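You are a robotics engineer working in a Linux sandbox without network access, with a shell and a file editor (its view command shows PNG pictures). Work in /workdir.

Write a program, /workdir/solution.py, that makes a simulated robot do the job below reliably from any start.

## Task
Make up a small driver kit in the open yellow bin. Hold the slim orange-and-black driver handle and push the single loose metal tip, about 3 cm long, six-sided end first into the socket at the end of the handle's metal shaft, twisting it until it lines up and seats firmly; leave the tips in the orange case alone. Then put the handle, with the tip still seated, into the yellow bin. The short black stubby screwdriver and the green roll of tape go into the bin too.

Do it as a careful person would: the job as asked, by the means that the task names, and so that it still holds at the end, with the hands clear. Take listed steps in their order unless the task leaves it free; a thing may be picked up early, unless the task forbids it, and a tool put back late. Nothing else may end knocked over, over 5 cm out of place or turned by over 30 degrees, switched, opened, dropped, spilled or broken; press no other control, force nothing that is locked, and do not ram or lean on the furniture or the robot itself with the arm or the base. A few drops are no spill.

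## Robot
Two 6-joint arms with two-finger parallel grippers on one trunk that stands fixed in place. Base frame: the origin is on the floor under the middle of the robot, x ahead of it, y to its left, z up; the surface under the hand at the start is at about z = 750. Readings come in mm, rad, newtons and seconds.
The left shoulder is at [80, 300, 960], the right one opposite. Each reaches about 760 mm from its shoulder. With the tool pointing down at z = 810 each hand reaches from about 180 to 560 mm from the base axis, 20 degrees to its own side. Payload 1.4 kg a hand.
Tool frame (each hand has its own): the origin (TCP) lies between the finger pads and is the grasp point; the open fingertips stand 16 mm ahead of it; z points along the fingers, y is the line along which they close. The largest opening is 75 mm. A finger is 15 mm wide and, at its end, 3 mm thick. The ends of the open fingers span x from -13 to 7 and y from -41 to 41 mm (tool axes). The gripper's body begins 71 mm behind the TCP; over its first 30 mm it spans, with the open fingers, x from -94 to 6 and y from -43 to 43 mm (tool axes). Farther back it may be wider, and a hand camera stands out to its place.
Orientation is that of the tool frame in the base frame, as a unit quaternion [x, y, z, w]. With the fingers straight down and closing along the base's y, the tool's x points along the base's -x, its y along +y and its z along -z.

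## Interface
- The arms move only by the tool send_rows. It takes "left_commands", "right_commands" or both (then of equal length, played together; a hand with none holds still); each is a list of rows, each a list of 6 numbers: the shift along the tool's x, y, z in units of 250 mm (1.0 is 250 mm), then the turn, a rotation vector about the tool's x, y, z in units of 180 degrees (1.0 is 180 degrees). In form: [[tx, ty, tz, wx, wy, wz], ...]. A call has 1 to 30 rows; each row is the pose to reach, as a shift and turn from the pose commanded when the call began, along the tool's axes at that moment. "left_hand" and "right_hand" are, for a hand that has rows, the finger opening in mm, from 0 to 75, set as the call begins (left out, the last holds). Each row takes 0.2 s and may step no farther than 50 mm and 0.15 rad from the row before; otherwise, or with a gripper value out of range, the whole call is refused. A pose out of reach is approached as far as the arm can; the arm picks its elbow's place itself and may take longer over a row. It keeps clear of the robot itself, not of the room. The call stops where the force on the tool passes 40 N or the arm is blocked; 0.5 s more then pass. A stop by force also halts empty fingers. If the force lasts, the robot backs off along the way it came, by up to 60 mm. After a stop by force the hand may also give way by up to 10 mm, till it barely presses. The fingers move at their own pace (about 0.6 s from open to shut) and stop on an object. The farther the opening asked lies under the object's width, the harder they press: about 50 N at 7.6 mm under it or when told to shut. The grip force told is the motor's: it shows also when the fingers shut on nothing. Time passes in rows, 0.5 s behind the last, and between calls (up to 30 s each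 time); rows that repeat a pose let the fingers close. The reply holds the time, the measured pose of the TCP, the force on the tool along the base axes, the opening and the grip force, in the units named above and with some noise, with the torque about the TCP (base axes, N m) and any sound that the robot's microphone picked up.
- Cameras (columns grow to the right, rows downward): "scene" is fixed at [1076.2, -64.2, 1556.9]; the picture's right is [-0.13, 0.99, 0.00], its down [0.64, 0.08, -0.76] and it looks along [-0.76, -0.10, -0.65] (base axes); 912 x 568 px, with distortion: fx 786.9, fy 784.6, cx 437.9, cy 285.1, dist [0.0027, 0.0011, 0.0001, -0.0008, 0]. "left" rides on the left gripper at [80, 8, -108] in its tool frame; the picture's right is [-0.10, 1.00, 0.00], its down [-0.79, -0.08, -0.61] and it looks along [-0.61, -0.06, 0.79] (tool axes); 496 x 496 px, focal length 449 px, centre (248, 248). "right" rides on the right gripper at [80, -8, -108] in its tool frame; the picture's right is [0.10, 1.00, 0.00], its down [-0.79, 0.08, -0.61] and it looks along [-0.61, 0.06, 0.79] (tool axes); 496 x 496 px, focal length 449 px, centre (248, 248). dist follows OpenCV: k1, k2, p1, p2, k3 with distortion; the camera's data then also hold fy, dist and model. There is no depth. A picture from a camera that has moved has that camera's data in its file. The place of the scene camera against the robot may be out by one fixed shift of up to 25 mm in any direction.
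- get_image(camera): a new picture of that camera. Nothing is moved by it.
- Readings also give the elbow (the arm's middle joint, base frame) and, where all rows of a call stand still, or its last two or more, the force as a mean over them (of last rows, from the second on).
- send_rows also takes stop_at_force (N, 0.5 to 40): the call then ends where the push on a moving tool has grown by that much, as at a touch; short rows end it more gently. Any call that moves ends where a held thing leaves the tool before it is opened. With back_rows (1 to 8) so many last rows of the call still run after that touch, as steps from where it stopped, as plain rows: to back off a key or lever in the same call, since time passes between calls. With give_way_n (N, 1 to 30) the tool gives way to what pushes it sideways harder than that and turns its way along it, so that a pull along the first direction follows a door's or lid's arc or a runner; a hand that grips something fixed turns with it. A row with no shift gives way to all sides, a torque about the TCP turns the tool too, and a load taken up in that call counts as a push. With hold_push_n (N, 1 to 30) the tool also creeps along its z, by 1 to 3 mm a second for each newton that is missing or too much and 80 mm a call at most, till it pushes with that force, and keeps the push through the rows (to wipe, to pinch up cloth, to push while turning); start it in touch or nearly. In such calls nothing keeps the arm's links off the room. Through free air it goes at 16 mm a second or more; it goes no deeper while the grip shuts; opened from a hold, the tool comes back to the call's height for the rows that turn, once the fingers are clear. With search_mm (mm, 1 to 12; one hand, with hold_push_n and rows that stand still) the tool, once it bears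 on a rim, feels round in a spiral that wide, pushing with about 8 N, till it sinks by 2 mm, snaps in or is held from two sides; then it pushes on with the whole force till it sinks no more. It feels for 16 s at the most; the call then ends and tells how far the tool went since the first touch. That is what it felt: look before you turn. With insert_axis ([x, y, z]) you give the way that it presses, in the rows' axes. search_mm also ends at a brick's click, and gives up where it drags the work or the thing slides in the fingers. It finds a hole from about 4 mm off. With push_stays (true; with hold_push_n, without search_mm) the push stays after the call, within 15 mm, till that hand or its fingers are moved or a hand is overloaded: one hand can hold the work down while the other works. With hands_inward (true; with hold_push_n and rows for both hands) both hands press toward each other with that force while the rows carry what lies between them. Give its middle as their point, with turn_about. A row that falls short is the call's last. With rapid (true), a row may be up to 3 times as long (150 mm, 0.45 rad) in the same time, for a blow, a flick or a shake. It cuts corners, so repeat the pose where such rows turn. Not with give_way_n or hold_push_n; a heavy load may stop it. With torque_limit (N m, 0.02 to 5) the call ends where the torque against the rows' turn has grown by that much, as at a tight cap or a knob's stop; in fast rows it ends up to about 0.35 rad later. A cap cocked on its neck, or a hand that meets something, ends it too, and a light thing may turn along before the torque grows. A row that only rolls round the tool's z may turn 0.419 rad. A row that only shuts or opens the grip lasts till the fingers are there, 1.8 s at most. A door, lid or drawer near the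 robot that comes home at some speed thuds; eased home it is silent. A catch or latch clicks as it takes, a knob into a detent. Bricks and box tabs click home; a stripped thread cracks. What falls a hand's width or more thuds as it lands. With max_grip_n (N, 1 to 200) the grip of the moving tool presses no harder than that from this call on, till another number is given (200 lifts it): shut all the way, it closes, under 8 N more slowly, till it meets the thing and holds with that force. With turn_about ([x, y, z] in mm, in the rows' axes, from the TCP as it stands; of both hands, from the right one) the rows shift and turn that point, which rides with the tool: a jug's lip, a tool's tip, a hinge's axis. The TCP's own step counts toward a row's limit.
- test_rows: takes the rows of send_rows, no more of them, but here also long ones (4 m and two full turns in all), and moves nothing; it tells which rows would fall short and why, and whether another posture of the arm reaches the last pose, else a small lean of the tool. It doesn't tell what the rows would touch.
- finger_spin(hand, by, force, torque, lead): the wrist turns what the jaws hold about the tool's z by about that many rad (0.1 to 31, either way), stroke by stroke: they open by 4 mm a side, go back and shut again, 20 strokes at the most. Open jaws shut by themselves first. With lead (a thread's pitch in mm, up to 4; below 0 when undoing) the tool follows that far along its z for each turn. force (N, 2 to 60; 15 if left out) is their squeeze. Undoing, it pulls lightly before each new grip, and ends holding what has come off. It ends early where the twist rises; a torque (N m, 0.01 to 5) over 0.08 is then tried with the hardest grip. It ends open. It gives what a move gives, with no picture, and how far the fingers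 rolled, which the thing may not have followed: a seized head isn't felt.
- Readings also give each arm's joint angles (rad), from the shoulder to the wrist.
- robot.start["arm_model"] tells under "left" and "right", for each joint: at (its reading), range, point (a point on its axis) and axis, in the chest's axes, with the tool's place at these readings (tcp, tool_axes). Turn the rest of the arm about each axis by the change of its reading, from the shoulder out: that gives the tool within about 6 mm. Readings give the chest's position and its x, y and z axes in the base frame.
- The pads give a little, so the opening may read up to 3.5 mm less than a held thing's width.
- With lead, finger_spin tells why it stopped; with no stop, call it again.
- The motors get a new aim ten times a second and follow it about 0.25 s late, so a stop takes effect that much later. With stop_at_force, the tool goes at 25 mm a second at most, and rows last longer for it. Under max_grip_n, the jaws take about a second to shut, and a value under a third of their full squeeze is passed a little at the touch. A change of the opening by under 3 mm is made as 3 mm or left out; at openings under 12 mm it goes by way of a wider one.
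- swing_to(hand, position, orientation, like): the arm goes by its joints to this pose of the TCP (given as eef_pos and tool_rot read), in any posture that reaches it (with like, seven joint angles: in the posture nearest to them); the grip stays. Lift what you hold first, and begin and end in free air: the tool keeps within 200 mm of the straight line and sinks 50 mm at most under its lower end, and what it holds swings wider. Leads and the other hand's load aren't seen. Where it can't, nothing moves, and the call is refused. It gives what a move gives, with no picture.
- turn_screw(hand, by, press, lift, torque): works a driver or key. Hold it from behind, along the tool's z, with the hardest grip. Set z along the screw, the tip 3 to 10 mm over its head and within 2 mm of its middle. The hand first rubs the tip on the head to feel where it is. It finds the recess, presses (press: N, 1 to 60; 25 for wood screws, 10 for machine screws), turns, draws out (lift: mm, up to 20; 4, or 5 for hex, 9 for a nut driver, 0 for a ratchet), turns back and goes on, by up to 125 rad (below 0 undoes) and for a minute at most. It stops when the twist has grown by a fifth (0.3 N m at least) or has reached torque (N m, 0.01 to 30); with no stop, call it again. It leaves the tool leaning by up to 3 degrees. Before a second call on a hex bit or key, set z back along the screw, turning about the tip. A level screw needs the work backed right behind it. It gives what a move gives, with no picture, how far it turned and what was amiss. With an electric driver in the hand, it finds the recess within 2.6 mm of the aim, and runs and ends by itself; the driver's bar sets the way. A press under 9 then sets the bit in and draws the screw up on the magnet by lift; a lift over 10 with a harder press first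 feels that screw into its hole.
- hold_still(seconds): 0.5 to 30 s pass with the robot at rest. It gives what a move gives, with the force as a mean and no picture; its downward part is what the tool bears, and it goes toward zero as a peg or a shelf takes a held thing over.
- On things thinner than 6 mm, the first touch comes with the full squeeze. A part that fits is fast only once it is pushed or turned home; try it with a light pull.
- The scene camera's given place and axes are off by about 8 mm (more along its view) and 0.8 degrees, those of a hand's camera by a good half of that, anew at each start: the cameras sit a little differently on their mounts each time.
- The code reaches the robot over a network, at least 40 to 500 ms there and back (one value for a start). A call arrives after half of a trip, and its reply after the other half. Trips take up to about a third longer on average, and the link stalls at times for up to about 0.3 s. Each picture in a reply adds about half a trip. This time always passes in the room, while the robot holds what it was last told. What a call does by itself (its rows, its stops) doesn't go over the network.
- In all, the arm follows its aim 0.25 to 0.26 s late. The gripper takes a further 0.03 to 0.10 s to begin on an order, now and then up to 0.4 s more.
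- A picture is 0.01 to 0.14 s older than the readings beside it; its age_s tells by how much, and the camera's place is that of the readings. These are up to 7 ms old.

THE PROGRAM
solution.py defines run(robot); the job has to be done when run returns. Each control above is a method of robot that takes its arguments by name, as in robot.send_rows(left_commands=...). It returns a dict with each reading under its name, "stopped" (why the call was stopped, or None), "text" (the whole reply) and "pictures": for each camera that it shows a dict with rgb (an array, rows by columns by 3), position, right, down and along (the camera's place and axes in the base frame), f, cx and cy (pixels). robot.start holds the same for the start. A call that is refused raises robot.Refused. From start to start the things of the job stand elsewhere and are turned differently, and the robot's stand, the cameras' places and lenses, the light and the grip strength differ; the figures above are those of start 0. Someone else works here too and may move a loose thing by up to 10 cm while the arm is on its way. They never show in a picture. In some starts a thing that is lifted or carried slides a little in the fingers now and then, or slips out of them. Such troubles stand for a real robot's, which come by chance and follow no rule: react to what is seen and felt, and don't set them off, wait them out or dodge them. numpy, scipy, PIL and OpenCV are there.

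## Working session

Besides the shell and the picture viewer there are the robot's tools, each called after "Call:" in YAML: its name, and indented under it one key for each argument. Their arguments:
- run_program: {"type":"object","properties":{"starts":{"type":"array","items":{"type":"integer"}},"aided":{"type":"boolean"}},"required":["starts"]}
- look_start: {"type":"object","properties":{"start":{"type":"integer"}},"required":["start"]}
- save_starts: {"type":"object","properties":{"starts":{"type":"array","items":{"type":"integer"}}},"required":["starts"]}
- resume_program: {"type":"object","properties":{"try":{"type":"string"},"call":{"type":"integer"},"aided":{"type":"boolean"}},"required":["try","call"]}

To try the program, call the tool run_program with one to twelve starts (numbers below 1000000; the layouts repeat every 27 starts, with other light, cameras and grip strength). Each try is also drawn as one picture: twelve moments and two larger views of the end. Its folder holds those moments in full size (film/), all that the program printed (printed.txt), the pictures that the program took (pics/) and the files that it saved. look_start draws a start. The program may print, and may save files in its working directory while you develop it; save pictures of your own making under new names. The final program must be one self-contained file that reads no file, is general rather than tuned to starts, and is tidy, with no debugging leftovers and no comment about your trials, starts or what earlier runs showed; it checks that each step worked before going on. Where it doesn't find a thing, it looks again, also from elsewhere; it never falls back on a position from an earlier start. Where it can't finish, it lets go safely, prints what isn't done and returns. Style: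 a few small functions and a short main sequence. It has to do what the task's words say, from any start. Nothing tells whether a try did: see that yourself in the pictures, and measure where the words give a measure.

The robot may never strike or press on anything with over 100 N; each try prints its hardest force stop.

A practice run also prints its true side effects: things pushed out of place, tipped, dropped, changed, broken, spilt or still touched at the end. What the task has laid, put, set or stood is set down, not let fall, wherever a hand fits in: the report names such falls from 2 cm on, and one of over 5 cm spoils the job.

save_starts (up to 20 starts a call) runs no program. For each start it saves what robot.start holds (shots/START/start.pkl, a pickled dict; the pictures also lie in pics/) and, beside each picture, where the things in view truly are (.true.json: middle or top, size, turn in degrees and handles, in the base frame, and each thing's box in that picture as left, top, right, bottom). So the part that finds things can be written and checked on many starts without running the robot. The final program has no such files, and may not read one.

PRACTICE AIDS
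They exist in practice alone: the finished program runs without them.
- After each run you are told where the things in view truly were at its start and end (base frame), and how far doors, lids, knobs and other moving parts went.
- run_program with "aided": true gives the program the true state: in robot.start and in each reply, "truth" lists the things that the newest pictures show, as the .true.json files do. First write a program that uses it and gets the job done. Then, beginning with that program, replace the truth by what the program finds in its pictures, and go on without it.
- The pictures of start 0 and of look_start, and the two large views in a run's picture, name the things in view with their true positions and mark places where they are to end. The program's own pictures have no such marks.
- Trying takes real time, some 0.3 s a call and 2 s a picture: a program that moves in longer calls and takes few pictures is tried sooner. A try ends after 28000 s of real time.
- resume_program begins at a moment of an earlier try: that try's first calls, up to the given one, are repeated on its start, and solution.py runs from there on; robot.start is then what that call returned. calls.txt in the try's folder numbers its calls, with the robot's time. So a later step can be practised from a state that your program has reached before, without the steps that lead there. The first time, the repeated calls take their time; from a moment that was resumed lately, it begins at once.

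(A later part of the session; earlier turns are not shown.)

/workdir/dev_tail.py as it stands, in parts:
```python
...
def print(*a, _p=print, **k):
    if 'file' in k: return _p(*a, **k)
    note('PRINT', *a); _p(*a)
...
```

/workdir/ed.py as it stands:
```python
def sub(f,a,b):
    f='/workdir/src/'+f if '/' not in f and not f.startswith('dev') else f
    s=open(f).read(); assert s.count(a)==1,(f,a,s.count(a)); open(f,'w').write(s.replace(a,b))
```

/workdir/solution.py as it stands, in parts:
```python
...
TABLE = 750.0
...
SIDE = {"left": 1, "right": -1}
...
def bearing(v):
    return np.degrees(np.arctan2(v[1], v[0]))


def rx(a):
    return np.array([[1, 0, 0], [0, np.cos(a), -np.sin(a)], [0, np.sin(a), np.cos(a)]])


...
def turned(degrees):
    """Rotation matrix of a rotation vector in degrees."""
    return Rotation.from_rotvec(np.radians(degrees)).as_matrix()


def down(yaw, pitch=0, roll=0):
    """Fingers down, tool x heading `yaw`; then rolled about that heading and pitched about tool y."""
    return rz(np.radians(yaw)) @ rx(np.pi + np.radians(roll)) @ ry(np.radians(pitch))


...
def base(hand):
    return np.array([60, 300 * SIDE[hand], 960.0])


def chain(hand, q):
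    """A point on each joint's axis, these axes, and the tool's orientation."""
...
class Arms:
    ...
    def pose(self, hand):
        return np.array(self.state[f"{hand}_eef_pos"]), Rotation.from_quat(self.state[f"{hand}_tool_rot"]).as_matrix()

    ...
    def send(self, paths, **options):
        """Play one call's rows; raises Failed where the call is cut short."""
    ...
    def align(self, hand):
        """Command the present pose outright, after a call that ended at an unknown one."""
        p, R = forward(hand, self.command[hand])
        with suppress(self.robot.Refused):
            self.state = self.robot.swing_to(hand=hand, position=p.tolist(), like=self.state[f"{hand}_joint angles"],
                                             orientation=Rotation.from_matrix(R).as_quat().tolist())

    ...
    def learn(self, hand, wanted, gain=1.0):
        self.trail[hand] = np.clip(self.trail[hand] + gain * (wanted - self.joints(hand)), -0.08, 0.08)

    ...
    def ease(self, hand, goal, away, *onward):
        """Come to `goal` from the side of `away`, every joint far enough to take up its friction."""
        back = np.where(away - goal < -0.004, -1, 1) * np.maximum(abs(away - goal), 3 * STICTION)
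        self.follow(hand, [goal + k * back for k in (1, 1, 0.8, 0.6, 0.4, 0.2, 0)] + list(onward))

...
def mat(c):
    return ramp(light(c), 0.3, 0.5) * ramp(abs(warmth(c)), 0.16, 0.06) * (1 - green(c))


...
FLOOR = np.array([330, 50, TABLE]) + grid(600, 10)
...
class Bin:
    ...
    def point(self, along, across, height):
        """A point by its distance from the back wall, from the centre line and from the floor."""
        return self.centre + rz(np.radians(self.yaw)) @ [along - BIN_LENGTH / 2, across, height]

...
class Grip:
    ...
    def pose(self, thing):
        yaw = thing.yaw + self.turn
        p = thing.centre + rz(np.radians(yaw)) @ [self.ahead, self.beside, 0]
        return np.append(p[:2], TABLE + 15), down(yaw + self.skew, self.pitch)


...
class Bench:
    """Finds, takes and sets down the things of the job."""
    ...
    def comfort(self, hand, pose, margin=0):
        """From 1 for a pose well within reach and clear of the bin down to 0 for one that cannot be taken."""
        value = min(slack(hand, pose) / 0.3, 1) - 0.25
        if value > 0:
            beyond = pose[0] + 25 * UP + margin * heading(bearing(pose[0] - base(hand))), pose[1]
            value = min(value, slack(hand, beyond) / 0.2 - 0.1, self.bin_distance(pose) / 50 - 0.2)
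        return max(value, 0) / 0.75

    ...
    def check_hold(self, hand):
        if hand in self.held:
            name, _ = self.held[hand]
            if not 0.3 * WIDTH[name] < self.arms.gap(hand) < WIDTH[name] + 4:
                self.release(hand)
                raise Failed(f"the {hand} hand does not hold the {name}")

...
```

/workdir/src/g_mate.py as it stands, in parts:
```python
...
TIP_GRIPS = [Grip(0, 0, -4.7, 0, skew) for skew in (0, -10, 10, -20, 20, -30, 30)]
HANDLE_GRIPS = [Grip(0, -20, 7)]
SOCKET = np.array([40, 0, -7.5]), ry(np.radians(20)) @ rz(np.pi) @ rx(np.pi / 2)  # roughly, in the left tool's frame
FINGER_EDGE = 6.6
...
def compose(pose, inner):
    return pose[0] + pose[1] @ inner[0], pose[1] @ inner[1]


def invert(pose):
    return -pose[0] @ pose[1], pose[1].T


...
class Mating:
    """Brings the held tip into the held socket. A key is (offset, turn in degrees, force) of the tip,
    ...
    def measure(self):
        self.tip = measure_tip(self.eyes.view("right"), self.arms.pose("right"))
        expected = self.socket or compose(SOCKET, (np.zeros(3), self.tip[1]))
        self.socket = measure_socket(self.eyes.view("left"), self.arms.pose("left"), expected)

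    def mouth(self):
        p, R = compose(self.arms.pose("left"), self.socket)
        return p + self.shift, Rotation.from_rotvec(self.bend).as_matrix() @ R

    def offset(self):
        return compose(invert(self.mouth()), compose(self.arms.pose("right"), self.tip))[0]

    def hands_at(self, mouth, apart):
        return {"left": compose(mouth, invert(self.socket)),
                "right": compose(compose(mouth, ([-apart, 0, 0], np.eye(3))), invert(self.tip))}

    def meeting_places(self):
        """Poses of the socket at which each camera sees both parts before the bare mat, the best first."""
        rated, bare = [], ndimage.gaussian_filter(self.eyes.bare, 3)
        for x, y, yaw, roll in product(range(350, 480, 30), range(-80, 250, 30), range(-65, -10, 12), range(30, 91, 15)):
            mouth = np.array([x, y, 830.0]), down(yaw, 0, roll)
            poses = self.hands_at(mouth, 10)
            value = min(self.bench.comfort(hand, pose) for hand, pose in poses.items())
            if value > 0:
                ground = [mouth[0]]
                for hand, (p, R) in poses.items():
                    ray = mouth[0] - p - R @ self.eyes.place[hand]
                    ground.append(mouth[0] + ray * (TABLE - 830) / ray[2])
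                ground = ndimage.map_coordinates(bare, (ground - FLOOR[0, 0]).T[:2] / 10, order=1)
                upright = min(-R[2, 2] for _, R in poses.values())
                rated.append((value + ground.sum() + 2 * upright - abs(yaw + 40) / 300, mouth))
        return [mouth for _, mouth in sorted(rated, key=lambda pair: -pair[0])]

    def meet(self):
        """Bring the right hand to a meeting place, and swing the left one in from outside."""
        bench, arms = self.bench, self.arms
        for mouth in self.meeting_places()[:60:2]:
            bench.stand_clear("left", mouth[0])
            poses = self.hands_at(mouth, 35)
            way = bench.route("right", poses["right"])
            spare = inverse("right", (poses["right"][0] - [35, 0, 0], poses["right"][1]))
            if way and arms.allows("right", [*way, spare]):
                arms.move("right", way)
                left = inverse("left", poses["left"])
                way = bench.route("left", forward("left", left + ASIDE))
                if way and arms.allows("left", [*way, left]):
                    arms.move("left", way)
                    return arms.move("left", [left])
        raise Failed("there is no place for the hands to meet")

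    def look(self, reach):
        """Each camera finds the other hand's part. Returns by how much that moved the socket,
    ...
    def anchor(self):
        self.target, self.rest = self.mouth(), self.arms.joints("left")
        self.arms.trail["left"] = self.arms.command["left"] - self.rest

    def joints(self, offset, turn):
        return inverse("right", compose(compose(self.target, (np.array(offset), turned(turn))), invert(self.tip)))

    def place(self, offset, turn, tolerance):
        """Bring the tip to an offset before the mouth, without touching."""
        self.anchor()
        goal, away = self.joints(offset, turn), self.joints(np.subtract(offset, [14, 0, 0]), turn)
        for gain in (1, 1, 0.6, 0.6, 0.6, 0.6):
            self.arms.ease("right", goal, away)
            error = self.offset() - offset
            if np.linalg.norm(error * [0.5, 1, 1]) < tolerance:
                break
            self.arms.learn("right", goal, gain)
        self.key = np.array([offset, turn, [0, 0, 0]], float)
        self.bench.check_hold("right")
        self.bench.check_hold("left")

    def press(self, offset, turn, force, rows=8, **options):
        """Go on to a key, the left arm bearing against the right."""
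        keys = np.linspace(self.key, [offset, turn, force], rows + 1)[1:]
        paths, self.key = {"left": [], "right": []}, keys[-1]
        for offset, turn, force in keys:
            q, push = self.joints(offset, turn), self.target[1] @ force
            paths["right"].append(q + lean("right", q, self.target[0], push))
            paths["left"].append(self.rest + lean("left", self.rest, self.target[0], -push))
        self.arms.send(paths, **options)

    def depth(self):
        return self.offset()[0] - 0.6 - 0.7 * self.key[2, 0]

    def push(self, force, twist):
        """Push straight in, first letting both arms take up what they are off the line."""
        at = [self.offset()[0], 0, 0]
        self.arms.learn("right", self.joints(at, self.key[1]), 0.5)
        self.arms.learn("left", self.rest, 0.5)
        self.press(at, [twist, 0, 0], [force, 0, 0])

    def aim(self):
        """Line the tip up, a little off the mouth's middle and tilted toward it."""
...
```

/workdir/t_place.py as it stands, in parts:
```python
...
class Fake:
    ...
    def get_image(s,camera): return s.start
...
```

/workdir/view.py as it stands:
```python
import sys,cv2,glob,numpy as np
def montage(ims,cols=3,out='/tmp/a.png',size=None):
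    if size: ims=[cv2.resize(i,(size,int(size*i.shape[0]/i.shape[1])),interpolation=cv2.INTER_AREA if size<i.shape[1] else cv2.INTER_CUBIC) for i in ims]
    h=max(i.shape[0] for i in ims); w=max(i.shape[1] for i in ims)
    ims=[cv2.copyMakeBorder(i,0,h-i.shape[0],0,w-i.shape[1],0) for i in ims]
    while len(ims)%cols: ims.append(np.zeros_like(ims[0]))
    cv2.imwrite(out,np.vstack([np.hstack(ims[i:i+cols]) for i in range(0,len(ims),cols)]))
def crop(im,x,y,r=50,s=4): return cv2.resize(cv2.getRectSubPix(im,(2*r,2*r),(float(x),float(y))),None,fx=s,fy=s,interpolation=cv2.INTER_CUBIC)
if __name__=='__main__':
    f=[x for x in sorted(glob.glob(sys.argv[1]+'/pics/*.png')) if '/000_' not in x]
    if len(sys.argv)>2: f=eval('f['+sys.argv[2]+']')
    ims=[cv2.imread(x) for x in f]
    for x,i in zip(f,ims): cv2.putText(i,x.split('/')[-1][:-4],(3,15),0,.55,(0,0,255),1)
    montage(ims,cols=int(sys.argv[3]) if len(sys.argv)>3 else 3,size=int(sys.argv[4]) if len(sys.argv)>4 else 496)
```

```bash
cd /workdir && sed -n 80,260p src/c_see.py; cat lv.py geo.py
```

```text
def brass(c):
    return ramp(warmth(c), 0.02, 0.11) * ramp(warmth(c), 0.6, 0.45) * ramp(hue(c), 0.35, 0.55)


def bright_brass(c):
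    return brass(c) * ramp(light(c), 0.17, 0.32)


def green(c):
    return ramp((c[..., 1] - np.maximum(c[..., 0], c[..., 2])) / (c[..., 1] + 0.05), 0.06, 0.15)


def black(c):
    return ramp(light(c), 0.6, 0.42) * ramp(abs(c[..., 0] - c[..., 1]) / (light(c) + 0.1), 0.16, 0.08)


def contrast(c):
    """For points in pairs, inside and outside of a black body."""
    inside, outside = c[:, ::2], c[:, 1::2]
    brighter = ramp(light(outside) / (light(inside) + 0.02), 1.05, 1.5)
    return np.repeat(np.maximum(brighter, black(inside) - black(outside)), 2, axis=1)


def mat(c):
    return ramp(light(c), 0.3, 0.5) * ramp(abs(warmth(c)), 0.16, 0.06) * (1 - green(c))


def other_than(colour):
    return lambda c: 1 - colour(c)


# ---------------------------------------------------------------- finding things on the table

def band(start, end, radius):
    """Points on the near side of a cylinder, as (along, across, toward the camera)."""
    return np.array([(s, radius * t, radius * np.sqrt(1 - t * t))
                     for s in np.linspace(start, end, 8) for t in (-0.85, -0.45, 0, 0.45, 0.85)])


def flanks(colour, start, end, offset):
    """The ground on either side of a rod."""
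    return [(colour, np.array([(s, side * (offset + k), 0) for s in np.linspace(start, end, 8) for k in (0, 2)]))
            for side in (-1, 1)]


def outlines(start, end, radius, depth=1):
    """The two edges of a dark rod."""
    return [(contrast, np.array([(s, side * t, 0) for s in np.linspace(start, end, 6) for k in (2.5, 4.5)
                                 for t in (depth * (radius - k), radius + k)])) for side in (-1, 1)]


def rim(end, radius, degrees):
    """The outline of a dark rod's flat end; a fourth coordinate runs across the rod toward that outline."""
    out = np.sign(end)
    return contrast, np.array([(end + out * k, (radius + k) * np.sin(a), 0, out * (radius + k) * np.cos(a))
                               for a in np.radians(degrees) for k in (-2.5, 2.5, -4.5, 4.5)])


def ring(height, radii, start=0, end=360):
    return np.array([(height, *(r * heading(a))[:2]) for r in radii for a in np.arange(start, end, 15)])


@dataclass
class Shape:
    """A turned body: its radius, its ends along its axis, the height of its middle over the table, and
    the colours that groups of points show. The first colour is the one that catches the eye."""
    radius: float
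    ends: tuple
    height: float
    marks: list


SHAPES = {  # the axis points to the tip's six-sided end, the handle's socket, the stubby's blade
    "tip": Shape(2.2, (-14, 14), 2, [
        (bright_brass, band(-2, 13, 2)), (brass, band(-13, -4, 1)), (mat, ring(0, (20, 26, 32))[:, [1, 2, 0]]),
        *flanks(other_than(brass), -2, 14, 3), *flanks(other_than(brass), -14, -4, 2.3),
        (other_than(brass), band(15, 17, 2)), (other_than(brass), band(-17, -15, 1))]),
    "handle": Shape(9, (-52, 68), 9, [
        (orange, band(-2.5, 15, 8.4)), (orange, band(23, 37, 3.7)), (black, band(-39, -4.5, 9.1)),
        (other_than(orange), band(40.5, 49, 4.8)), *flanks(other_than(orange), 24, 50, 5), *outlines(-37, -6, 9.1)]),
    "stubby": Shape(17.5, (-20, 70), 17, [
        (black, band(-15, 15, 16)), (black, band(20, 29, 11)), *outlines(-13, 10, 17),
        rim(-19, 15, range(-60, 61, 20)), rim(31, 12, (-75, -55, -35, 35, 55, 75)), *outlines(44, 68, 2, 0),
        (contrast, np.array([(s, t, 0) for t in (-1, 0, 1) for s in (63, 77, 66, 83)]))]),
    "tape": Shape(31, (0, 0), 9.5, [
        (green, ring(9.5, (23, 26, 30))), (other_than(green), ring(9.5, (12, 19.5))),
        (other_than(green), np.r_[ring(9.5, (33,), 180), ring(-9.5, (33,), 0, 180)])]),
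}


@dataclass
class Thing:
    name: str
    centre: np.ndarray
    yaw: float
    score: float = 0.0

    def spine(self):
        return self.centre + np.linspace(*SHAPES[self.name].ends, 8)[:, None] * heading(self.yaw)


def grid(reach, step):
    """Level offsets up to `reach` either way, as a table."""
    steps = np.arange(-int(reach / step), int(reach / step) + 1) * step
    return np.stack(np.meshgrid(steps, steps, [0], indexing="ij"), -1)[:, :, 0]


def blurred(table, sigma):
    return cv2.GaussianBlur(table.astype(np.float32), (0, 0), sigma, borderType=cv2.BORDER_CONSTANT)


def best_first(things):
    return sorted(things, key=lambda thing: -thing.score)


def match(view, name, centre, reach, step, yaws):
    """The best fit of a thing's shape within `reach` of `centre`."""
    axes = [UP if name == "tape" else heading(yaw) for yaw in yaws]
    frames = np.array([[axis, *view.frame(centre, axis)] for axis in axes])
    frames = np.concatenate([frames, frames[:, 2:] * np.sign(frames[:, :1] @ (centre - view.origin))[..., None]], 1)
    centres = centre + grid(reach, step).reshape(-1, 3)
    score = 1.0
    for k, (colour, marks) in enumerate(SHAPES[name].marks):
        points = (centres[:, None, None] + marks @ frames[:, :marks.shape[1]]).reshape(-1, len(marks), 3)
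        score = score * np.sqrt(0.02 + 0.98 * view.rate(colour, points, view.trust if k else 0.1).mean(1))
    best = score >= 0.995 * score.max()
    place, turn = np.divmod(np.flatnonzero(best)[best.sum() // 2], len(yaws))
    return Thing(name, centres[place], yaws[turn] % 360, score.max())


def refine(view, thing):
    for step, turn in ((1.0, 3), (0.4, 1)):
        yaws = thing.yaw + turn * np.arange(-3, 4)
        yaws = {"tape": [0], "tip": [*yaws, *yaws + 180]}.get(thing.name, yaws)
        thing = match(view, thing.name, thing.centre, 4 * step, step, yaws)
    return thing


def detect(view, name, centre, reach, ground=mat):
    """What looks like the named thing within `reach` of `centre`, the best fit first."""
    shape = SHAPES[name]
    step = min(3.0, shape.radius / 2.2)
    points = np.array([centre[0], centre[1], TABLE + shape.height]) + grid(reach, step)
    colour, around = view.rate(shape.marks[0][0], points, 0), max(2.3 * shape.radius, 10) / step
    blob = blurred(colour, shape.radius / step)
    peaks = (blob == ndimage.maximum_filter(blob, int(30 / step))) & (blob > 0.02)
    blob = np.maximum(blob - 1.6 * blurred(colour, around), blob / 20) * blurred(view.rate(ground, points, 0.8), around) ** 2
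    yaws = np.arange(0, 1 if name == "tape" else 360, 5)
    found = [match(view, name, point, 6 * step + 2, max(step, 1.5), yaws[::3])
             for point in points[peaks][np.argsort(-blob[peaks])[:7]]]
    found = [match(view, name, thing.centre, 4 * step + 2, max(0.7 * step, 1), yaws) for thing in best_first(found)[:3]]
    return best_first(refine(view, thing) for thing in best_first(found)[:2])


def find_end(view, point, axis, colour, radius, length, reach):
    """The end of a coloured rod that runs along `axis` from near `point`, and how clearly it shows."""
    across, _ = view.frame(point, axis)
    s, t = np.arange(-reach - 4, reach + length, 0.2), np.arange(-reach - radius - 2, reach + radius + 2, 0.2)
    strip = colour(view.strip(point, axis, across, s, t)).astype(np.float32)
    s, t = np.meshgrid(np.arange(-4, length, 0.2), np.arange(-radius - 2, radius + 2, 0.2), indexing="ij")
    rod, front, sides = (s > 0) & (abs(t) < radius), (s < 0) & (abs(t) < radius), (s > 0) & (abs(t) > radius)
    kernel = rod / rod.sum() - front / front.sum() / 2 - sides / sides.sum() / 2
    score = cv2.matchTemplate(strip, kernel.astype(np.float32), cv2.TM_CCORR)
    i, j = np.unravel_index(score.argmax(), score.shape)
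    return point + axis * (0.2 * i - reach) + across * (0.2 * j - reach), score[i, j]


def find_tip_end(view, end, axis, reach):
    """The middle of the tip's six-sided end, whose face shows, and how clearly."""
    rim = 2 * view.frame(end, axis)[1]
    seen, score = find_end(view, end - rim, axis, brass, 2.1, 8, reach)
    return seen + rim, score


FLOOR = np.array([330, 50, TABLE]) + grid(600, 10)


import sys,glob,pickle,re; sys.path.insert(0,'/workdir')
from view import *
for f in sorted(glob.glob('/workdir/src/*.py')): exec(open(f).read())
np.set_printoptions(precision=1,suppress=True,linewidth=200)
def loadrun(run):
    d=glob.glob(f'/workdir/runs/{run}*')[0]; L=pickle.load(open(d+'/log.pkl','rb')); e=open(d+'/out.txt').read().split('END')[-1]
    v=[np.array([float(x) for x in m.split(',')]) for m in re.findall(r'\[([^\]]*)\]',e)]; return L,{'left':v[0],'right':v[1]}
def mount(h):
    s=SIDE[h]; a=unit([-.6095,-.06*s,.7905]); r=unit(np.cross(a,[0,0,1.])); r=r*np.sign(r[1]); return np.c_[r,np.cross(a,r),a]
def pose(st,h): return np.array(st[h+'_eef_pos']),Rotation.from_quat(st[h+'_tool_rot']).as_matrix()
def mkview(e,place):
    n,h,pic,st,tr=e
    if h=='scene': return View(pic,np.array(pic['position']),camera_axes(pic))
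    p,R=pose(st,h); v=View(pic,p+R@place[h],R@mount(h)); v.mask_fingers((p,R),st[h+'_finger_gap']); return v
if __name__=='__main__':
    L,place=loadrun(sys.argv[1]); a,b=int(sys.argv[2]),int(sys.argv[3]); ims=[]; mode=sys.argv[4] if len(sys.argv)>4 else ''
    for e in L:
        if a<=e[0]<=b and e[1]!='geo':
            im=np.ascontiguousarray(e[2]['rgb'][...,::-1])
            if 'm' in mode: im[cv2.Canny((mkview(e,place).open*255).astype(np.uint8),50,100)>0]=(255,255,0)
            if 'z' in mode: im=crop(im,245,130,110,2)
            cv2.putText(im,f'{e[0]} {e[1]}',(3,18),0,.6,(0,0,255),2); ims.append(im)
    c=min(len(ims),5 if len(ims)>8 else 4); montage(ims,c,size=min(496,1600//c))
from lv import *
def draw(e,place,m,t,r=60,k=4):
    v=mkview(e,place); c=v.pixel(m[0][None])[0]; c=np.round(c)+[0,10*(1 if e[1]=='right' else -1)]
    im=np.ascontiguousarray(e[2]['rgb'][...,::-1]); im=(255*(im/255.)**.6).astype(np.uint8); im=crop(im,c[0],c[1],r,k)
    P=lambda X:((v.pixel(np.array(X))-c+r-.5+.5)*k-.5).round().astype(np.int32)
    def hexa(F,x,R): return [F[0]+F[1]@[x,R*np.cos(a),R*np.sin(a)] for a in np.arange(6)*np.pi/3]
    def circ(F,x,R): return [F[0]+F[1]@[x,R*np.cos(a),R*np.sin(a)] for a in np.arange(24)*np.pi/12]
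    cv2.polylines(im,[P(hexa(m,0,2.45)),P(circ(m,0,5)),P(circ(m,11,5))],True,(0,255,0),1); cv2.polylines(im,[P(hexa(t,0,2.3)),P(hexa(t,-8,2.3))],True,(255,0,255),1)
    cv2.putText(im,f'{e[0]} {e[1]}',(3,18),0,.6,(0,0,255),2); return im
if __name__=='__main__':
    L,place=loadrun(sys.argv[1]); ims=[]; G=[i for i,e in enumerate(L) if e[1]=='geo']
    for i in eval('G['+sys.argv[2]+']'):
        for e in L[i-2:i]: ims.append(draw(e,place,*L[i][2][e[1]]))
    montage(ims,min(4,len(ims)),size=400)
```

```bash
cd /workdir && cp -r src /tmp/src_041b && cat > exp_head.py <<'EOF'

# ---- experiment harness
import pickle, time
np.set_printoptions(precision=1, suppress=True, linewidth=200)
class _R:
    def __init__(s, r):
        s.r, s.Refused = r, r.Refused
        s.start = dict(r.start); s.start['pictures'] = {h: r.get_image(camera=h)['pictures'][h] for h in SIDE}
    def __getattr__(s, n): return getattr(s.r, n)
def setup(robot, left, right):
    bench = Bench(_R(robot))
    bench.eyes.place = {'left': np.array(left), 'right': np.array(right)}
    bench.held = {'left': ('handle', HANDLE_GRIPS[0]), 'right': ('tip', TIP_GRIPS[0])}
    for h in SIDE: bench.arms.align(h)
    return bench
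def peek(m):
    """true offset by the cameras, without changing the estimate"""
    keep = m.shift, m.bend
    r = m.look(3); o = m.offset(); m.shift, m.bend = keep
    return f'{o}' + ('' if r < 3 else '?')
def relturn(m):
    return np.degrees(Rotation.from_matrix(m.mouth()[1].T @ compose(m.arms.pose('right'), m.tip)[1]).as_rotvec())
EOF
cat > /tmp/e.py <<'EOF'
from ed import sub
sub('g_mate.py', '''    def place(self, offset, turn, tolerance):
        """Bring the tip to an offset before the mouth, without touching."""
        self.anchor()
        goal, away = self.joints(offset, turn), self.joints(np.subtract(offset, [14, 0, 0]), turn)
        for gain in (1, 1, 0.6, 0.6, 0.6, 0.6):
            self.arms.ease("right", goal, away)
            error = self.offset() - offset
            if np.linalg.norm(error * [0.5, 1, 1]) < tolerance:
                break
            self.arms.learn("right", goal, gain)
        self.key = np.array([offset, turn, [0, 0, 0]], float)
        self.bench.check_hold("right")
        self.bench.check_hold("left")
''', '''    def place(self, offset, turn, tolerance):
        """Bring the tip to an offset before the mouth, without touching."""
        self.anchor()
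        goal, away = self.joints(offset, turn), self.joints(np.subtract(offset, [14, 0, 0]), turn)
        for gain in (1, 1, 0.6, 0.6, 0.6, 0.6):
            self.arms.ease("right", goal, away)
            error = self.offset() - offset
            if np.linalg.norm(error * [0.5, 1, 1]) < tolerance:
                break
            self.arms.learn("right", goal, gain)
        self.key = np.array([offset, turn, [0, 0, 0]], float)
        self.bench.check_hold("right")
        self.bench.check_hold("left")

    def creep(self, offset):
        """Close in on an offset with the three joints that turn without jerks."""
        arms = self.arms
        for self.n in range(8):
            error, (mouth, frame) = offset - self.offset(), self.mouth()
            if np.linalg.norm(error * [0.4, 1, 1]) < 0.3:
                break
            effects = []
            for hand, joint in SMOOTH_JOINTS:
                points, axes, _ = chain(hand, arms.joints(hand))
                effects.append(-SIDE[hand] * np.cross(axes[joint], mouth - points[joint]) @ frame)
            goals = {hand: arms.aim(hand) for hand in SIDE}
            for (hand, joint), step in zip(SMOOTH_JOINTS, np.linalg.solve(np.transpose(effects), error)):
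                goals[hand][joint] += np.clip(0.85 * step, -0.07, 0.07)
            arms.send({hand: np.linspace(arms.aim(hand), goal, 3)[1:] for hand, goal in goals.items()})
        self.anchor()
        self.key[0] = self.offset()
        arms.trail["right"] = arms.command["right"] - self.joints(*self.key[:2])
''')
sub('g_mate.py', '''ASIDE = ''', '''SMOOTH_JOINTS = ("right", 0), ("right", 5), ("left", 5)
ASIDE = ''')
sub('g_mate.py', '''compose(self.target, (np.array(offset), turned(turn)))''', '''compose(self.target, (np.array(offset), turned([0, *turn[1:]]) @ turned([turn[0], 0, 0])))''')
EOF
PYTHONPATH=$PYTHONPATH:. python /tmp/e.py
cat > exp1.py <<'EOF'
def trial(m, base_frames, first, tilt, z0, fa, fl, y0=0, spy=False):
    global TILT
    TILT = [0, tilt, 0]
    m.tip, m.socket = base_frames
    m.measure(); base_frames = m.tip, m.socket
    if first == 'corner':
        m.tip, m.socket = [(p, R @ rx(-np.pi / 6)) for p, R in base_frames]
    for _ in range(5):
        m.place([-6, 0, z0], TILT, 3)
        if m.look(8) < 1.5: break
    m.creep(np.array([-3, y0, z0])); n = [m.n]
    d = m.look(3)
    o = [f'{first} t{tilt} z{z0} y{y0} F{fa},{fl}: d{d:.1f} {m.offset()} {relturn(m)}']
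    m.creep(np.array([-0.3, y0, z0])); n.append(m.n)
    def log(tag): o.append(f'{tag}{m.offset()}' + (f'={peek(m)}' if spy else ''))
    log(f'{n}c')
    m.press([0, y0, z0], TILT, [1, 0, 0], 4); log('t')
    m.press([0.5, y0, 0], TILT, [fa, 0, fl], 8); log('s')
    ok = False
    if np.linalg.norm(m.offset()[1:]) < 6:
        m.press([0.5, y0, 0], [0, 0, 0], [fa, 0, fl / 2], 10); log('u')
        ok = m.depth() > 2.5 and np.linalg.norm(m.offset()[1:]) < 4
    print('OK ' if ok else 'no ', *o, m.arms.sounds)
    m.press([m.offset()[0] - 2, 0, 0], m.key[1], [0, 0, 0], 4)
    m.press([-25, 0, 0], m.key[1], [0, 0, 0])
    return base_frames
def run(robot):
    bench = setup(robot, [79.4, 9.2, -109.6], [81.9, -6.1, -110.6])
    m = Mating(bench); m.shift = np.array([-3.6, 17.4, 13.6])
    f = m.tip, m.socket
    print(f[0][0], f[1][0], m.offset(), m.arms.joints('left').round(2).tolist(), m.arms.joints('right').round(2).tolist())
    for k in range(3):
        for args in (('flat', 10, -1, 1.5, 1.2), ('corner', 16, -2, 2, 2), ('flat', 16, -1.8, 2, 2)):
            f = trial(m, f, *args, spy=True)
EOF
cat src/*.py exp_head.py exp1.py > solution.py
```

```text
(no output)
```

Call:
resume_program:
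  try: "041_start63"
  call: 92

```text
start 63: the program crashed; ended at 159 s after 9 calls; force stops 0; side effects: bit is still touched; bit handle is still touched; picture: runs/046_start63/film.png
truly, at the start (base frame, mm): bit handle middle [470.0, 200.0, 759.0], turned -90.0 degrees; parts bin middle [507.0, -228.0, 816.0], turned 91.0 degrees; insulating tape middle [472.0, 128.0, 759.0], turned 85.0 degrees; stubby screwdriver middle [416.0, 439.0, 766.0], turned -131.0 degrees; tweezers leg middle [602.0, 353.0, 754.0], turned to -0.0 degrees (shut 0.0, open 6.0); tweezers middle [608.0, 356.0, 754.0], turned 90.0 degrees; steel parts dish middle [680.0, 400.0, 759.0], turned 86.0 degrees; T10 star bit middle [430.0, -15.0, 752.0], turned -90.0 degrees; soldering iron plug middle [665.0, -370.0, 807.0], turned 90.0 degrees; bench socket switch middle [665.0, -449.0, 789.0], turned to -14.0 degrees (shut -14.0, open 14.0)
truly, at the end (base frame, mm): bit handle middle [453.0, 15.0, 828.0], turned -127.0 degrees; parts bin middle [507.0, -228.0, 816.0], turned 91.0 degrees; insulating tape middle [472.0, 128.0, 759.0], turned 85.0 degrees; stubby screwdriver middle [416.0, 439.0, 766.0], turned -131.0 degrees; T10 star bit middle [411.0, 100.0, 789.0], turned -140.0 degrees; laptop bottom shell middle [781.0, 83.0, 775.0], turned 90.0 degrees; tweezers middle [608.0, 356.0, 754.0], turned 90.0 degrees; laptop display middle [796.0, 69.0, 758.0], turned 90.0 degrees; disc drive eject button middle [729.0, -228.0, 765.0], slid to -0.0 (shut 0.0, open 2.0); soldering iron cord middle [781.0, -177.0, 778.0]; disc drive tray middle [783.0, -204.0, 764.0], slid to 0.0 (shut 0.0, open 95.0); steel parts dish middle [680.0, 400.0, 759.0],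 turned 86.0 degrees; disc drive middle [794.0, -207.0, 765.0], turned 97.0 degrees; palm rest middle [802.0, -211.0, 756.0], turned 90.0 degrees; display hinge rail middle [840.0, -115.0, 754.0], turned 177.0 degrees; soldering iron plug middle [665.0, -370.0, 807.0], turned 90.0 degrees
truly, parts that move: tweezers leg turns from 0 (shut) to 6 (open) degrees: -0 at the start, -0 to -0 on the way, -0 at the end; bench socket switch turns from -14 (shut) to 14 (open) degrees: -14 at the start, -14 to -14 on the way, -14 at the end; disc drive eject button slides from 0 (shut) to 2 (open) mm: -0 at the start, -0 to -0 on the way, -0 at the end; disc drive tray slides from 0 (shut) to 95 (open) mm: 0 at the start, 0 to 0 on the way, 0 at the end
[18.6 -0.1 14. ] [ 52.7   0.6 -12. ] [-20.6  11.4 -17.8] [-0.46, 0.91, 1.16, 0.82, 0.58, 0.08] [0.99, 0.54, 1.85, 0.25, 0.06, -1.44]
Traceback (most recent call last):
  File "solution.py", line 1455, in run
    f = trial(m, f, *args, spy=True)
  File "solution.py", line 1430, in trial
    m.place([-6, 0, z0], TILT, 3)
    ~~~~~~~^^^^^^^^^^^^^^^^^^^^^^
  File "solution.py", line 1212, in place
    self.arms.ease("right", goal, away)
    ~~~~~~~~~~~~~~^^^^^^^^^^^^^^^^^^^^^
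  File "solution.py", line 230, in ease
    self.follow(hand, [goal + k * back for k in (1, 1, 0.8, 0.6, 0.4, 0.2, 0)] + list(onward))
    ~~~~~~~~~~~^^^^^^^^^^^^^^^^^^^^^^^^^^^^^^^^^^^^^^^^^^^^^^^^^^^^^^^^^^^^^^^^^^^^^^^^^^^^^^^
  File "solution.py", line 217, in follow
    self.send({hand: path[start:start + 20]}, **options)
    ~~~~~~~~~^^^^^^^^^^^^^^^^^^^^^^^^^^^^^^^^^^^^^^^^^^^
  File "solution.py", line 203, in send
    raise Failed(f"a move was cut short: {stop}")
<run_path>.Failed: a move was cut short: out of reach
```

```bash
cd /workdir && ls runs/046_start63 runs/046_start63/pics | head -30; tail -12 runs/046_start63/calls.txt
```

```text
runs/046_start63:
calls.txt
film
film.png
pics
printed.txt
solution.py

runs/046_start63/pics:
115_left.json
115_left.png
116_right.json
116_right.png
119_right.json
119_right.png
120_left.json
120_left.png
121_right.json
121_right.png
123_left.json
123_left.png
90 140.5 s test_rows
91 143.7 s send_rows
92 145.9 s send_rows
93 146.1 s get_image
94 146.5 s get_image
95 147.6 s swing_to
96 148.6 s swing_to
97 148.8 s get_image
98 149.5 s get_image
99 151.7 s get_image
100 152.2 s get_image
101 158.5 s send_rows
```

View /workdir/runs/046_start63/film.png

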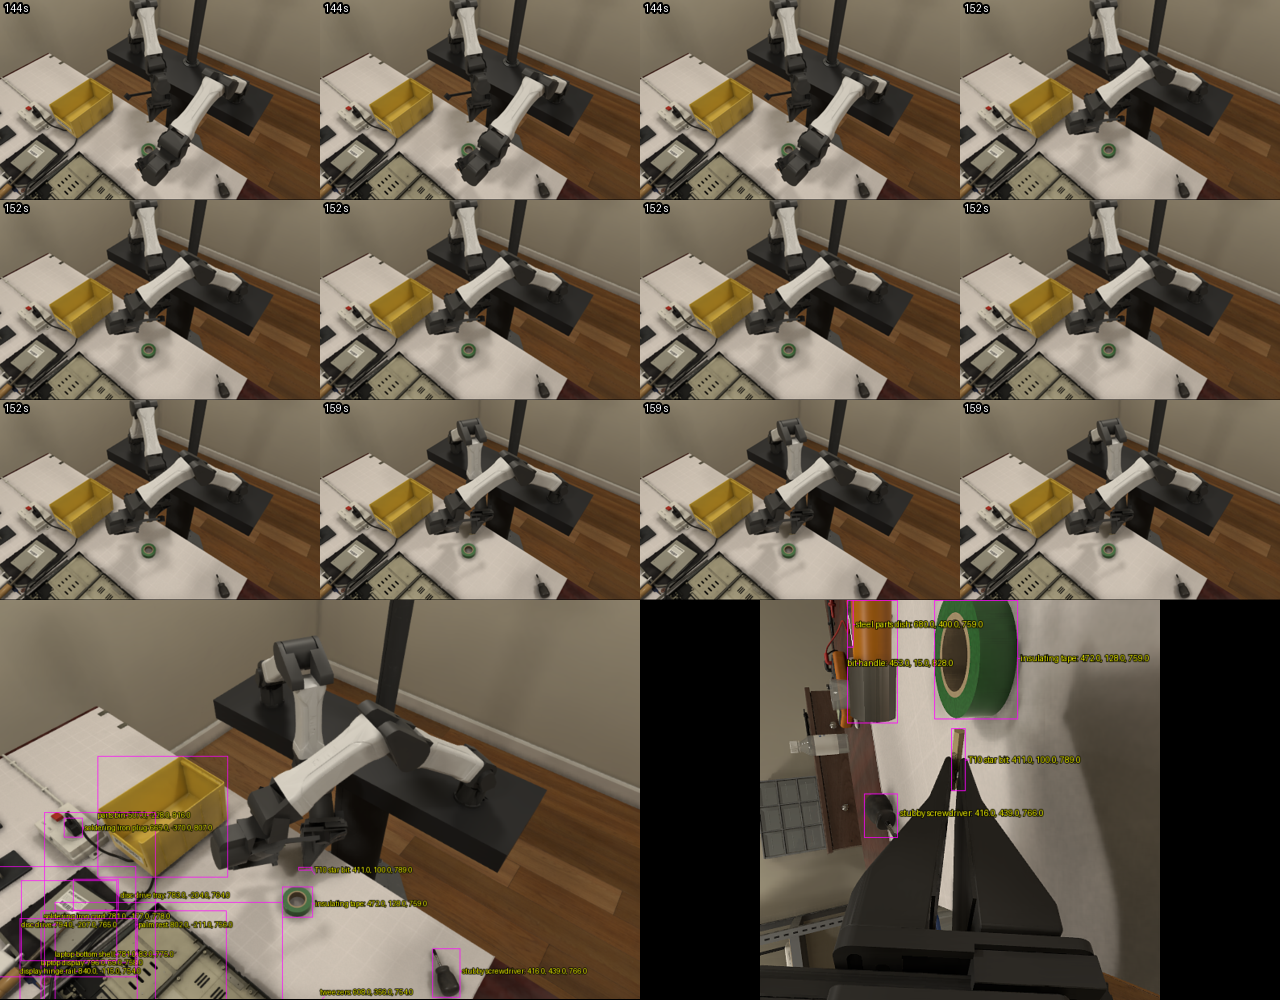

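```bash
cd /workdir && cat > /tmp/e.py <<'EOF'
from ed import sub
sub('g_mate.py', "@ rx(np.pi / 2)  # roughly", "@ rx(np.radians(78))  # roughly")
s=open('src/g_mate.py').read()
a=s.index("    def meeting_places(self):"); b=s.index("    def meet(self):")
s=s[:a]+'''    def meeting_places(self):
        """Poses of the socket at which the right turret moves the tip along its axis, the best first:
        with bent arms, and with each camera seeing both parts before the bare mat."""
        rated, bare = [], ndimage.gaussian_filter(self.eyes.bare, 3)
        for *point, roll in product((350, 380, 410), range(-50, 170, 30), (840, 900), (30, 42, 54)):
            mouth = np.array(point, float), down(bearing(point - base("right")) - 90, 0, roll)
            poses = self.hands_at(mouth, 10)
            value = min(self.bench.comfort(hand, pose) for hand, pose in poses.items())
            if value > 0:
                ground = [mouth[0]]
                for hand, (p, R) in poses.items():
                    ray = mouth[0] - p - R @ self.eyes.place[hand]
                    ground.append(mouth[0] + ray * (TABLE - point[2]) / ray[2])
                ground = ndimage.map_coordinates(bare, (ground - FLOOR[0, 0]).T[:2] / 10, order=1)
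                upright = min(-R[2, 2] for _, R in poses.values())
                rated.append((2 * value + ground.sum() + 2 * upright - np.linalg.norm(mouth[0] - MEETING) / 150, mouth))
        return [mouth for _, mouth in sorted(rated, key=lambda pair: -pair[0])]

'''+s[b:]
s=s.replace('SMOOTH_JOINTS =','MEETING = np.array([380, 50, 840])\nSMOOTH_JOINTS =',1)
open('src/g_mate.py','w').write(s)
EOF
PYTHONPATH=$PYTHONPATH:. python /tmp/e.py; cat src/*.py exp_head.py exp1.py > solution.py
```

```text
(no output)
```

Call:
resume_program:
  try: "041_start63"
  call: 92

```text
start 63: the program ran to its end; ended at 501 s after 298 calls; force stops 0; side effects: bit is still touched; bit handle is still touched; picture: runs/047_start63/film.png
truly, at the start (base frame, mm): bit handle middle [470.0, 200.0, 759.0], turned -90.0 degrees; parts bin middle [507.0, -228.0, 816.0], turned 91.0 degrees; insulating tape middle [472.0, 128.0, 759.0], turned 85.0 degrees; stubby screwdriver middle [416.0, 439.0, 766.0], turned -131.0 degrees; tweezers leg middle [602.0, 353.0, 754.0], turned to -0.0 degrees (shut 0.0, open 6.0); tweezers middle [608.0, 356.0, 754.0], turned 90.0 degrees; steel parts dish middle [680.0, 400.0, 759.0], turned 86.0 degrees; T10 star bit middle [430.0, -15.0, 752.0], turned -90.0 degrees; soldering iron plug middle [665.0, -370.0, 807.0], turned 90.0 degrees; bench socket switch middle [665.0, -449.0, 789.0], turned to -14.0 degrees (shut -14.0, open 14.0)
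truly, at the end (base frame, mm): bit handle middle [450.0, 9.0, 832.0], turned -110.0 degrees; parts bin middle [507.0, -228.0, 816.0], turned 91.0 degrees; insulating tape middle [472.0, 128.0, 759.0], turned 85.0 degrees; stubby screwdriver middle [416.0, 439.0, 766.0], turned -131.0 degrees; T10 star bit middle [375.0, 44.0, 840.0], turned 14.0 degrees; laptop bottom shell middle [781.0, 83.0, 775.0], turned 90.0 degrees; laptop display middle [796.0, 69.0, 758.0], turned 90.0 degrees; tweezers middle [608.0, 356.0, 754.0], turned 90.0 degrees; soldering iron cord middle [781.0, -177.0, 778.0]; disc drive tray middle [783.0, -204.0, 764.0], slid to 0.0 (shut 0.0, open 95.0); disc drive middle [794.0, -207.0, 765.0], turned 97.0 degrees; palm rest middle [802.0, -211.0, 756.0], turned 90.0 degrees; display hinge rail middle [840.0, -115.0, 754.0], turned 177.0 degrees; soldering iron plug middle [665.0, -370.0, 807.0], turned 90.0 degrees
truly, parts that move: tweezers leg turns from 0 (shut) to 6 (open) degrees: -0 at the start, -0 to -0 on the way, -0 at the end; bench socket switch turns from -14 (shut) to 14 (open) degrees: -14 at the start, -14 to -14 on the way, -14 at the end; disc drive eject button slides from 0 (shut) to 2 (open) mm: -0 at the start, -0 to -0 on the way, -0 at the end; disc drive tray slides from 0 (shut) to 95 (open) mm: 0 at the start, 0 to 0 on the way, 0 at the end
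[18.6 -0.1 14. ] [ 52.7   0.6 -12. ] [-20.7  21.4   1. ] [-0.46, 0.91, 1.16, 0.82, 0.58, 0.08] [0.99, 0.54, 1.85, 0.25, 0.06, -1.44]
OK  flat t10 z-1 y0 F1.5,1.2: d0.7 [-3.   0.5 -1.3] [ 1.8 16.2  3.8] [3, 7]c[-0.1 -0.2 -0.8]=[-0.5 -0.3 -0.7] t[ 0.7  0.1 -0.8]=[-0.4 -0.3 -1. ] s[ 1.2 -0.8  1. ]=[-0.4 -0.5 -0. ] u[ 5.9 -0.6  1.6]=[ 3.1 -0.5 -0.1]? []
OK  corner t16 z-2 y0 F2,2: d0.3 [-3.   0.  -2.2] [ 3.3 20.8  8.1] [6, 4]c[-0.4 -0.2 -1.9]=[-0.8 -0.5 -1.8] t[ 0.5  0.2 -2.5]=[-0.8 -0.4 -2. ] s[3.2 0.2 1.3]=[ 1.6  0.2 -0.3] u[ 7.3 -1.3  2.6]=[ 2.6 -0.4 -0.3]? []
OK  flat t16 z-1.8 y0 F2,2: d0.9 [-2.5  0.4 -1.9] [ 3.2 24.1  3.8] [7, 7]c[-0.1 -0.2 -2. ]=[-1.5  0.1 -2.1] t[ 2.1  0.5 -1.7]=[-0.5  0.5 -1.4] s[ 5.1 -0.6  1.6]=[ 1.4  0.  -0.1]? u[ 8.8 -1.3  3.2]=[ 8.8 -1.3  3.2]? []
OK  flat t10 z-1 y0 F1.5,1.2: d1.4 [-2.7 -1.1 -0.4] [ 1.4 12.3  4.3] [4, 7]c[-0.2  0.1 -0.8]=[-0.1  0.2 -1.2] t[ 1.6 -0.6 -0.7]=[ 0.2  0.1 -1.5] s[ 3.4 -0.9  1.4]=[ 2.2 -0.4 -0.1] u[ 7.  -1.1  1.3]=[ 4.7 -0.3 -0.1] []
OK  corner t16 z-2 y0 F2,2: d0.4 [-2.6 -0.  -1.8] [ 1.5 17.2  2.6] [7, 2]c[-0.6 -0.  -2.1]=[-1.4 -0.1 -2.1] t[ 1.3  0.  -1.7]=[-0.4  0.4 -2.1] s[ 3.9 -0.6  1.9]=[ 1.7 -0.4 -0.5]? u[ 9.7 -1.6  2.9]=[ 5.9 -0.3 -0.3]? []
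OK  flat t16 z-1.8 y0 F2,2: d1.1 [-3.1  0.3 -2.6] [ 1. 19.  3.] [4, 7]c[-0.  -0.2 -1.8]=[-0.6 -1.1 -1.3] t[ 3.   0.3 -0.1]=[ 1.8 -0.3  0.1] s[3.5 0.  1.4]=[ 1.8 -0.3  0.1] u[ 9.6 -0.7  2.3]=[ 4.9 -0.5 -0.3]? []
OK  flat t10 z-1 y0 F1.5,1.2: d0.6 [-3.4  0.3 -1. ] [ 0.  11.1  2.4] [3, 2]c[-0.   0.1 -0.8]=[-0.   0.  -0.7] t[ 1.3 -0.3 -1. ]=[ 0.3 -0.3 -0.9] s[ 4.2 -0.4  1.3]=[ 2.4 -0.4 -0.1] u[ 7.  -0.5  1.3]=[ 5.4 -0.7 -0.6] []
OK  corner t16 z-2 y0 F2,2: d0.7 [-2.8 -0.  -2.7] [ 1.  16.3  2.4] [6, 6]c[-0.1  0.1 -1.8]=[-0.3  0.1 -1.8] t[ 1.6 -0.3 -2.4]=[-0.2 -0.2 -2.1] s[ 3.3 -0.6  1.8]=[ 1.7 -0.4 -0.5] u[ 9.3 -0.9  2.4]=[ 5.2 -0.2  0. ]? []
OK  flat t16 z-1.8 y0 F2,2: d1.7 [-3.9 -0.9 -2.8] [ 1.  18.4  3. ] [3, 4]c[-0.3  0.1 -1.8]=[-0.7  0.3 -1.8] t[ 0.8 -0.6 -2.9]=[-0.8 -0.7 -2.6] s[ 3.9 -1.2  1.5]=[ 1.7 -0.4  0.1] u[ 8.5 -0.1  2.1]=[ 8.5 -0.1  2.1]? []
```

```bash
cd /workdir && cat > /tmp/e.py <<'EOF'
from ed import sub
sub('g_mate.py', '''        self.key[0] = self.offset()
''', '''        place, turn = self.relation()
        self.key[:2] = place, Rotation.from_matrix(turn).as_euler("xyz", degrees=True)
''')
sub('g_mate.py', '''turned([0, *turn[1:]]) @ turned([turn[0], 0, 0])''', '''Rotation.from_euler("xyz", turn, degrees=True).as_matrix()''')
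sub('g_mate.py', '''    def offset(self):
        return compose(invert(self.mouth()), compose(self.arms.pose("right"), self.tip))[0]
''', '''    def relation(self):
        return compose(invert(self.mouth()), compose(self.arms.pose("right"), self.tip))

    def offset(self):
        return self.relation()[0]
''')
EOF
PYTHONPATH=$PYTHONPATH:. python /tmp/e.py
cat > exp1.py <<'EOF'
def trial(m, base_frames, first, tilt, z0, fa, fl, y0=0, tw=0):
    TILT = [tw, tilt, 0]
    m.tip, m.socket = base_frames
    m.measure(); base_frames = m.tip, m.socket
    if first == 'corner':
        m.tip, m.socket = [(p, R @ rx(-np.pi / 6)) for p, R in base_frames]
    for _ in range(5):
        m.place([-6, 0, z0], TILT, 3)
        if m.look(8) < 1.5: break
    m.creep(np.array([-3, y0, z0]))
    d = m.look(3)
    m.creep(np.array([-0.3, y0, z0]))
    o = [f'{first} t{tilt} y{y0} tw{tw} d{d:.1f} {m.key[1]}']
    def log(tag): o.append(f'{tag}{m.offset()}')
    log('c')
    m.press([0, y0, z0], m.key[1], [1, 0, 0], 4); log('t')
    m.press([0.5, 0, 0], m.key[1], [fa, 0, fl], 8); log('s')
    ok = False
    for twist in (0, 12, -12, 24, -24):
        if np.linalg.norm(m.offset()[1:]) > 6: break
        m.press([0.5, 0, 0], [tw + twist, 7, 0], [fa, 0, fl * 0.75], 8); log(f'{twist}')
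        if m.offset()[0] > 3.8 and np.linalg.norm(m.offset()[1:]) < 5:
            m.press([2, 0, 0], [tw + twist, 0, 0], [fa, 0, 0], 6); log('u')
            ok = m.offset()[0] > 5 and np.linalg.norm(m.offset()[1:]) < 4
            break
    print('OK ' if ok else 'no ', *o, m.arms.sounds or '')
    m.press([m.offset()[0] - 2, 0, 0], m.key[1], [0, 0, 0], 4)
    m.press([-25, 0, 0], m.key[1], [0, 0, 0])
    return base_frames
def run(robot):
    bench = setup(robot, [79.4, 9.2, -109.6], [81.9, -6.1, -110.6])
    m = Mating(bench); m.shift = np.array([-3.6, 17.4, 13.6])
    f = m.tip, m.socket
    for y0, tw in ((0.8, 0), (-0.8, 0), (1.4, 0), (-1.4, 0), (0, 10), (0, -10), (0, 20), (0, -20), (.8, -12), (-.8, -12)):
        for args in (('corner', 16, -2, 2, 2), ('flat', 16, -1.8, 2, 2)):
            f = trial(m, f, *args, y0, tw)
EOF
cat src/*.py exp_head.py exp1.py > solution.py
```

```text
(no output)
```

Call:
resume_program:
  try: "041_start63"
  call: 92

```text
start 63: the program crashed; ended at 470 s after 241 calls; force stops 0; side effects: bit is still touched; bit handle is still touched; picture: runs/048_start63/film.png
truly, at the start (base frame, mm): bit handle middle [470.0, 200.0, 759.0], turned -90.0 degrees; parts bin middle [507.0, -228.0, 816.0], turned 91.0 degrees; insulating tape middle [472.0, 128.0, 759.0], turned 85.0 degrees; stubby screwdriver middle [416.0, 439.0, 766.0], turned -131.0 degrees; tweezers leg middle [602.0, 353.0, 754.0], turned to -0.0 degrees (shut 0.0, open 6.0); tweezers middle [608.0, 356.0, 754.0], turned 90.0 degrees; steel parts dish middle [680.0, 400.0, 759.0], turned 86.0 degrees; T10 star bit middle [430.0, -15.0, 752.0], turned -90.0 degrees; soldering iron plug middle [665.0, -370.0, 807.0], turned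 90.0 degrees; bench socket switch middle [665.0, -449.0, 789.0], turned to -14.0 degrees (shut -14.0, open 14.0)
truly, at the end (base frame, mm): bit handle middle [446.0, 1.0, 836.0], turned -99.0 degrees; parts bin middle [507.0, -228.0, 816.0], turned 91.0 degrees; insulating tape middle [472.0, 128.0, 759.0], turned 85.0 degrees; stubby screwdriver middle [416.0, 439.0, 766.0], turned -131.0 degrees; T10 star bit middle [362.0, 29.0, 854.0], turned -22.0 degrees; laptop bottom shell middle [781.0, 83.0, 775.0], turned 90.0 degrees; laptop display middle [796.0, 69.0, 758.0], turned 90.0 degrees; soldering iron cord middle [781.0, -177.0, 778.0]; tweezers middle [608.0, 356.0, 754.0], turned 90.0 degrees; disc drive tray middle [783.0, -204.0, 764.0], slid to 0.0 (shut 0.0, open 95.0); disc drive middle [794.0, -207.0, 765.0], turned 97.0 degrees; palm rest middle [802.0, -211.0, 756.0], turned 90.0 degrees; display hinge rail middle [840.0, -115.0, 754.0], turned 177.0 degrees; soldering iron plug middle [665.0, -370.0, 807.0], turned 90.0 degrees
truly, parts that move: tweezers leg turns from 0 (shut) to 6 (open) degrees: -0 at the start, -0 to -0 on the way, -0 at the end; bench socket switch turns from -14 (shut) to 14 (open) degrees: -14 at the start, -14 to -14 on the way, -14 at the end; disc drive eject button slides from 0 (shut) to 2 (open) mm: -0 at the start, -0 to -0 on the way, -0 at the end; disc drive tray slides from 0 (shut) to 95 (open) mm: 0 at the start, 0 to 0 on the way, 0 at the end
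OK  corner t16 y0.8 tw0 d0.8 [ 3.3 18.9  9.7] c[ 0.5  0.7 -1.7] t[ 1.3 -0.4 -1.2] s[ 4.3 -0.6  1.8] 0[ 6.8 -2.2  1.5] u[10.7 -2.5  0.6] 
OK  flat t16 y0.8 tw0 d1.0 [ 1.6 19.1  2.9] c[-0.4  0.9 -1.7] t[ 1.9  0.2 -1.1] s[ 5.  -0.5  2. ] 0[ 7.8 -1.   2.5] u[11.8 -1.   0.7] 
OK  corner t16 y-0.8 tw0 d0.1 [-0.3 16.1  0.9] c[-0.3 -0.5 -2.1] t[ 1.  -1.4 -2.6] s[ 3.4 -0.4  1.7] 0[ 6.6 -1.   1.4] u[ 9.7 -1.2  1.8] 
OK  flat t16 y-0.8 tw0 d0.8 [ 2.  20.2  2.7] c[-0.1 -0.7 -1.6] t[ 0.8 -0.5 -0.7] s[ 3.5 -0.4  2.5] 0[ 7.  -1.2  2.7] u[11.1 -0.6  1.8] 
OK  corner t16 y1.4 tw0 d0.4 [ 1.5 17.   5.9] c[-0.5  0.9 -2.2] t[ 1.4  0.1 -1. ] s[ 4.5 -0.5  1.6] 0[ 7.  -0.6  1.2] u[10.5 -0.1  1.4] 
OK  flat t16 y1.4 tw0 d1.2 [ 2.9 22.1  5.2] c[-0.1  1.6 -1.6] t[ 1.1  0.8 -1. ] s[ 4.3 -1.   1.6] 0[ 6.9 -1.   2. ] u[10.7  0.1  1.5] 
OK  corner t16 y-1.4 tw0 d0.8 [ 1.5 16.5  3.7] c[-0.1 -2.5 -1.9] t[ 0.9 -2.3 -1.8] s[ 4.  -1.2  0.8] 0[ 5.9 -0.8  1.9] u[9.7 0.6 1.7] 
OK  flat t16 y-1.4 tw0 d0.8 [ 0.3 17.9 -1.2] c[-0.1 -1.4 -1.7] t[ 1.5 -0.6 -2.6] s[ 4.  -1.1  1.1] 0[ 6.9 -0.2  1.9] u[10.7  0.8  0.8] 
OK  corner t16 y0 tw10 d0.3 [11.6 18.6  3.8] c[-0.9 -0.2 -2. ] t[ 2.   0.3 -3. ] s[ 3.9 -0.1  0.5] 0[ 8.1 -0.4  2.2] u[11.2  0.6  3.1] 
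Traceback (most recent call last):
  File "solution.py", line 1463, in run
    f = trial(m, f, *args, y0, tw)
  File "solution.py", line 1431, in trial
    m.measure(); base_frames = m.tip, m.socket
    ~~~~~~~~~^^
  File "solution.py", line 1130, in measure
    self.tip = measure_tip(self.eyes.view("right"), self.arms.pose("right"))
               ~~~~~~~~~~~^^^^^^^^^^^^^^^^^^^^^^^^^^^^^^^^^^^^^^^^^^^^^^^^^^
  File "solution.py", line 1102, in measure_tip
    raise Failed("the tip does not sit well in the fingers")
<run_path>.Failed: the tip does not sit well in the fingers
```

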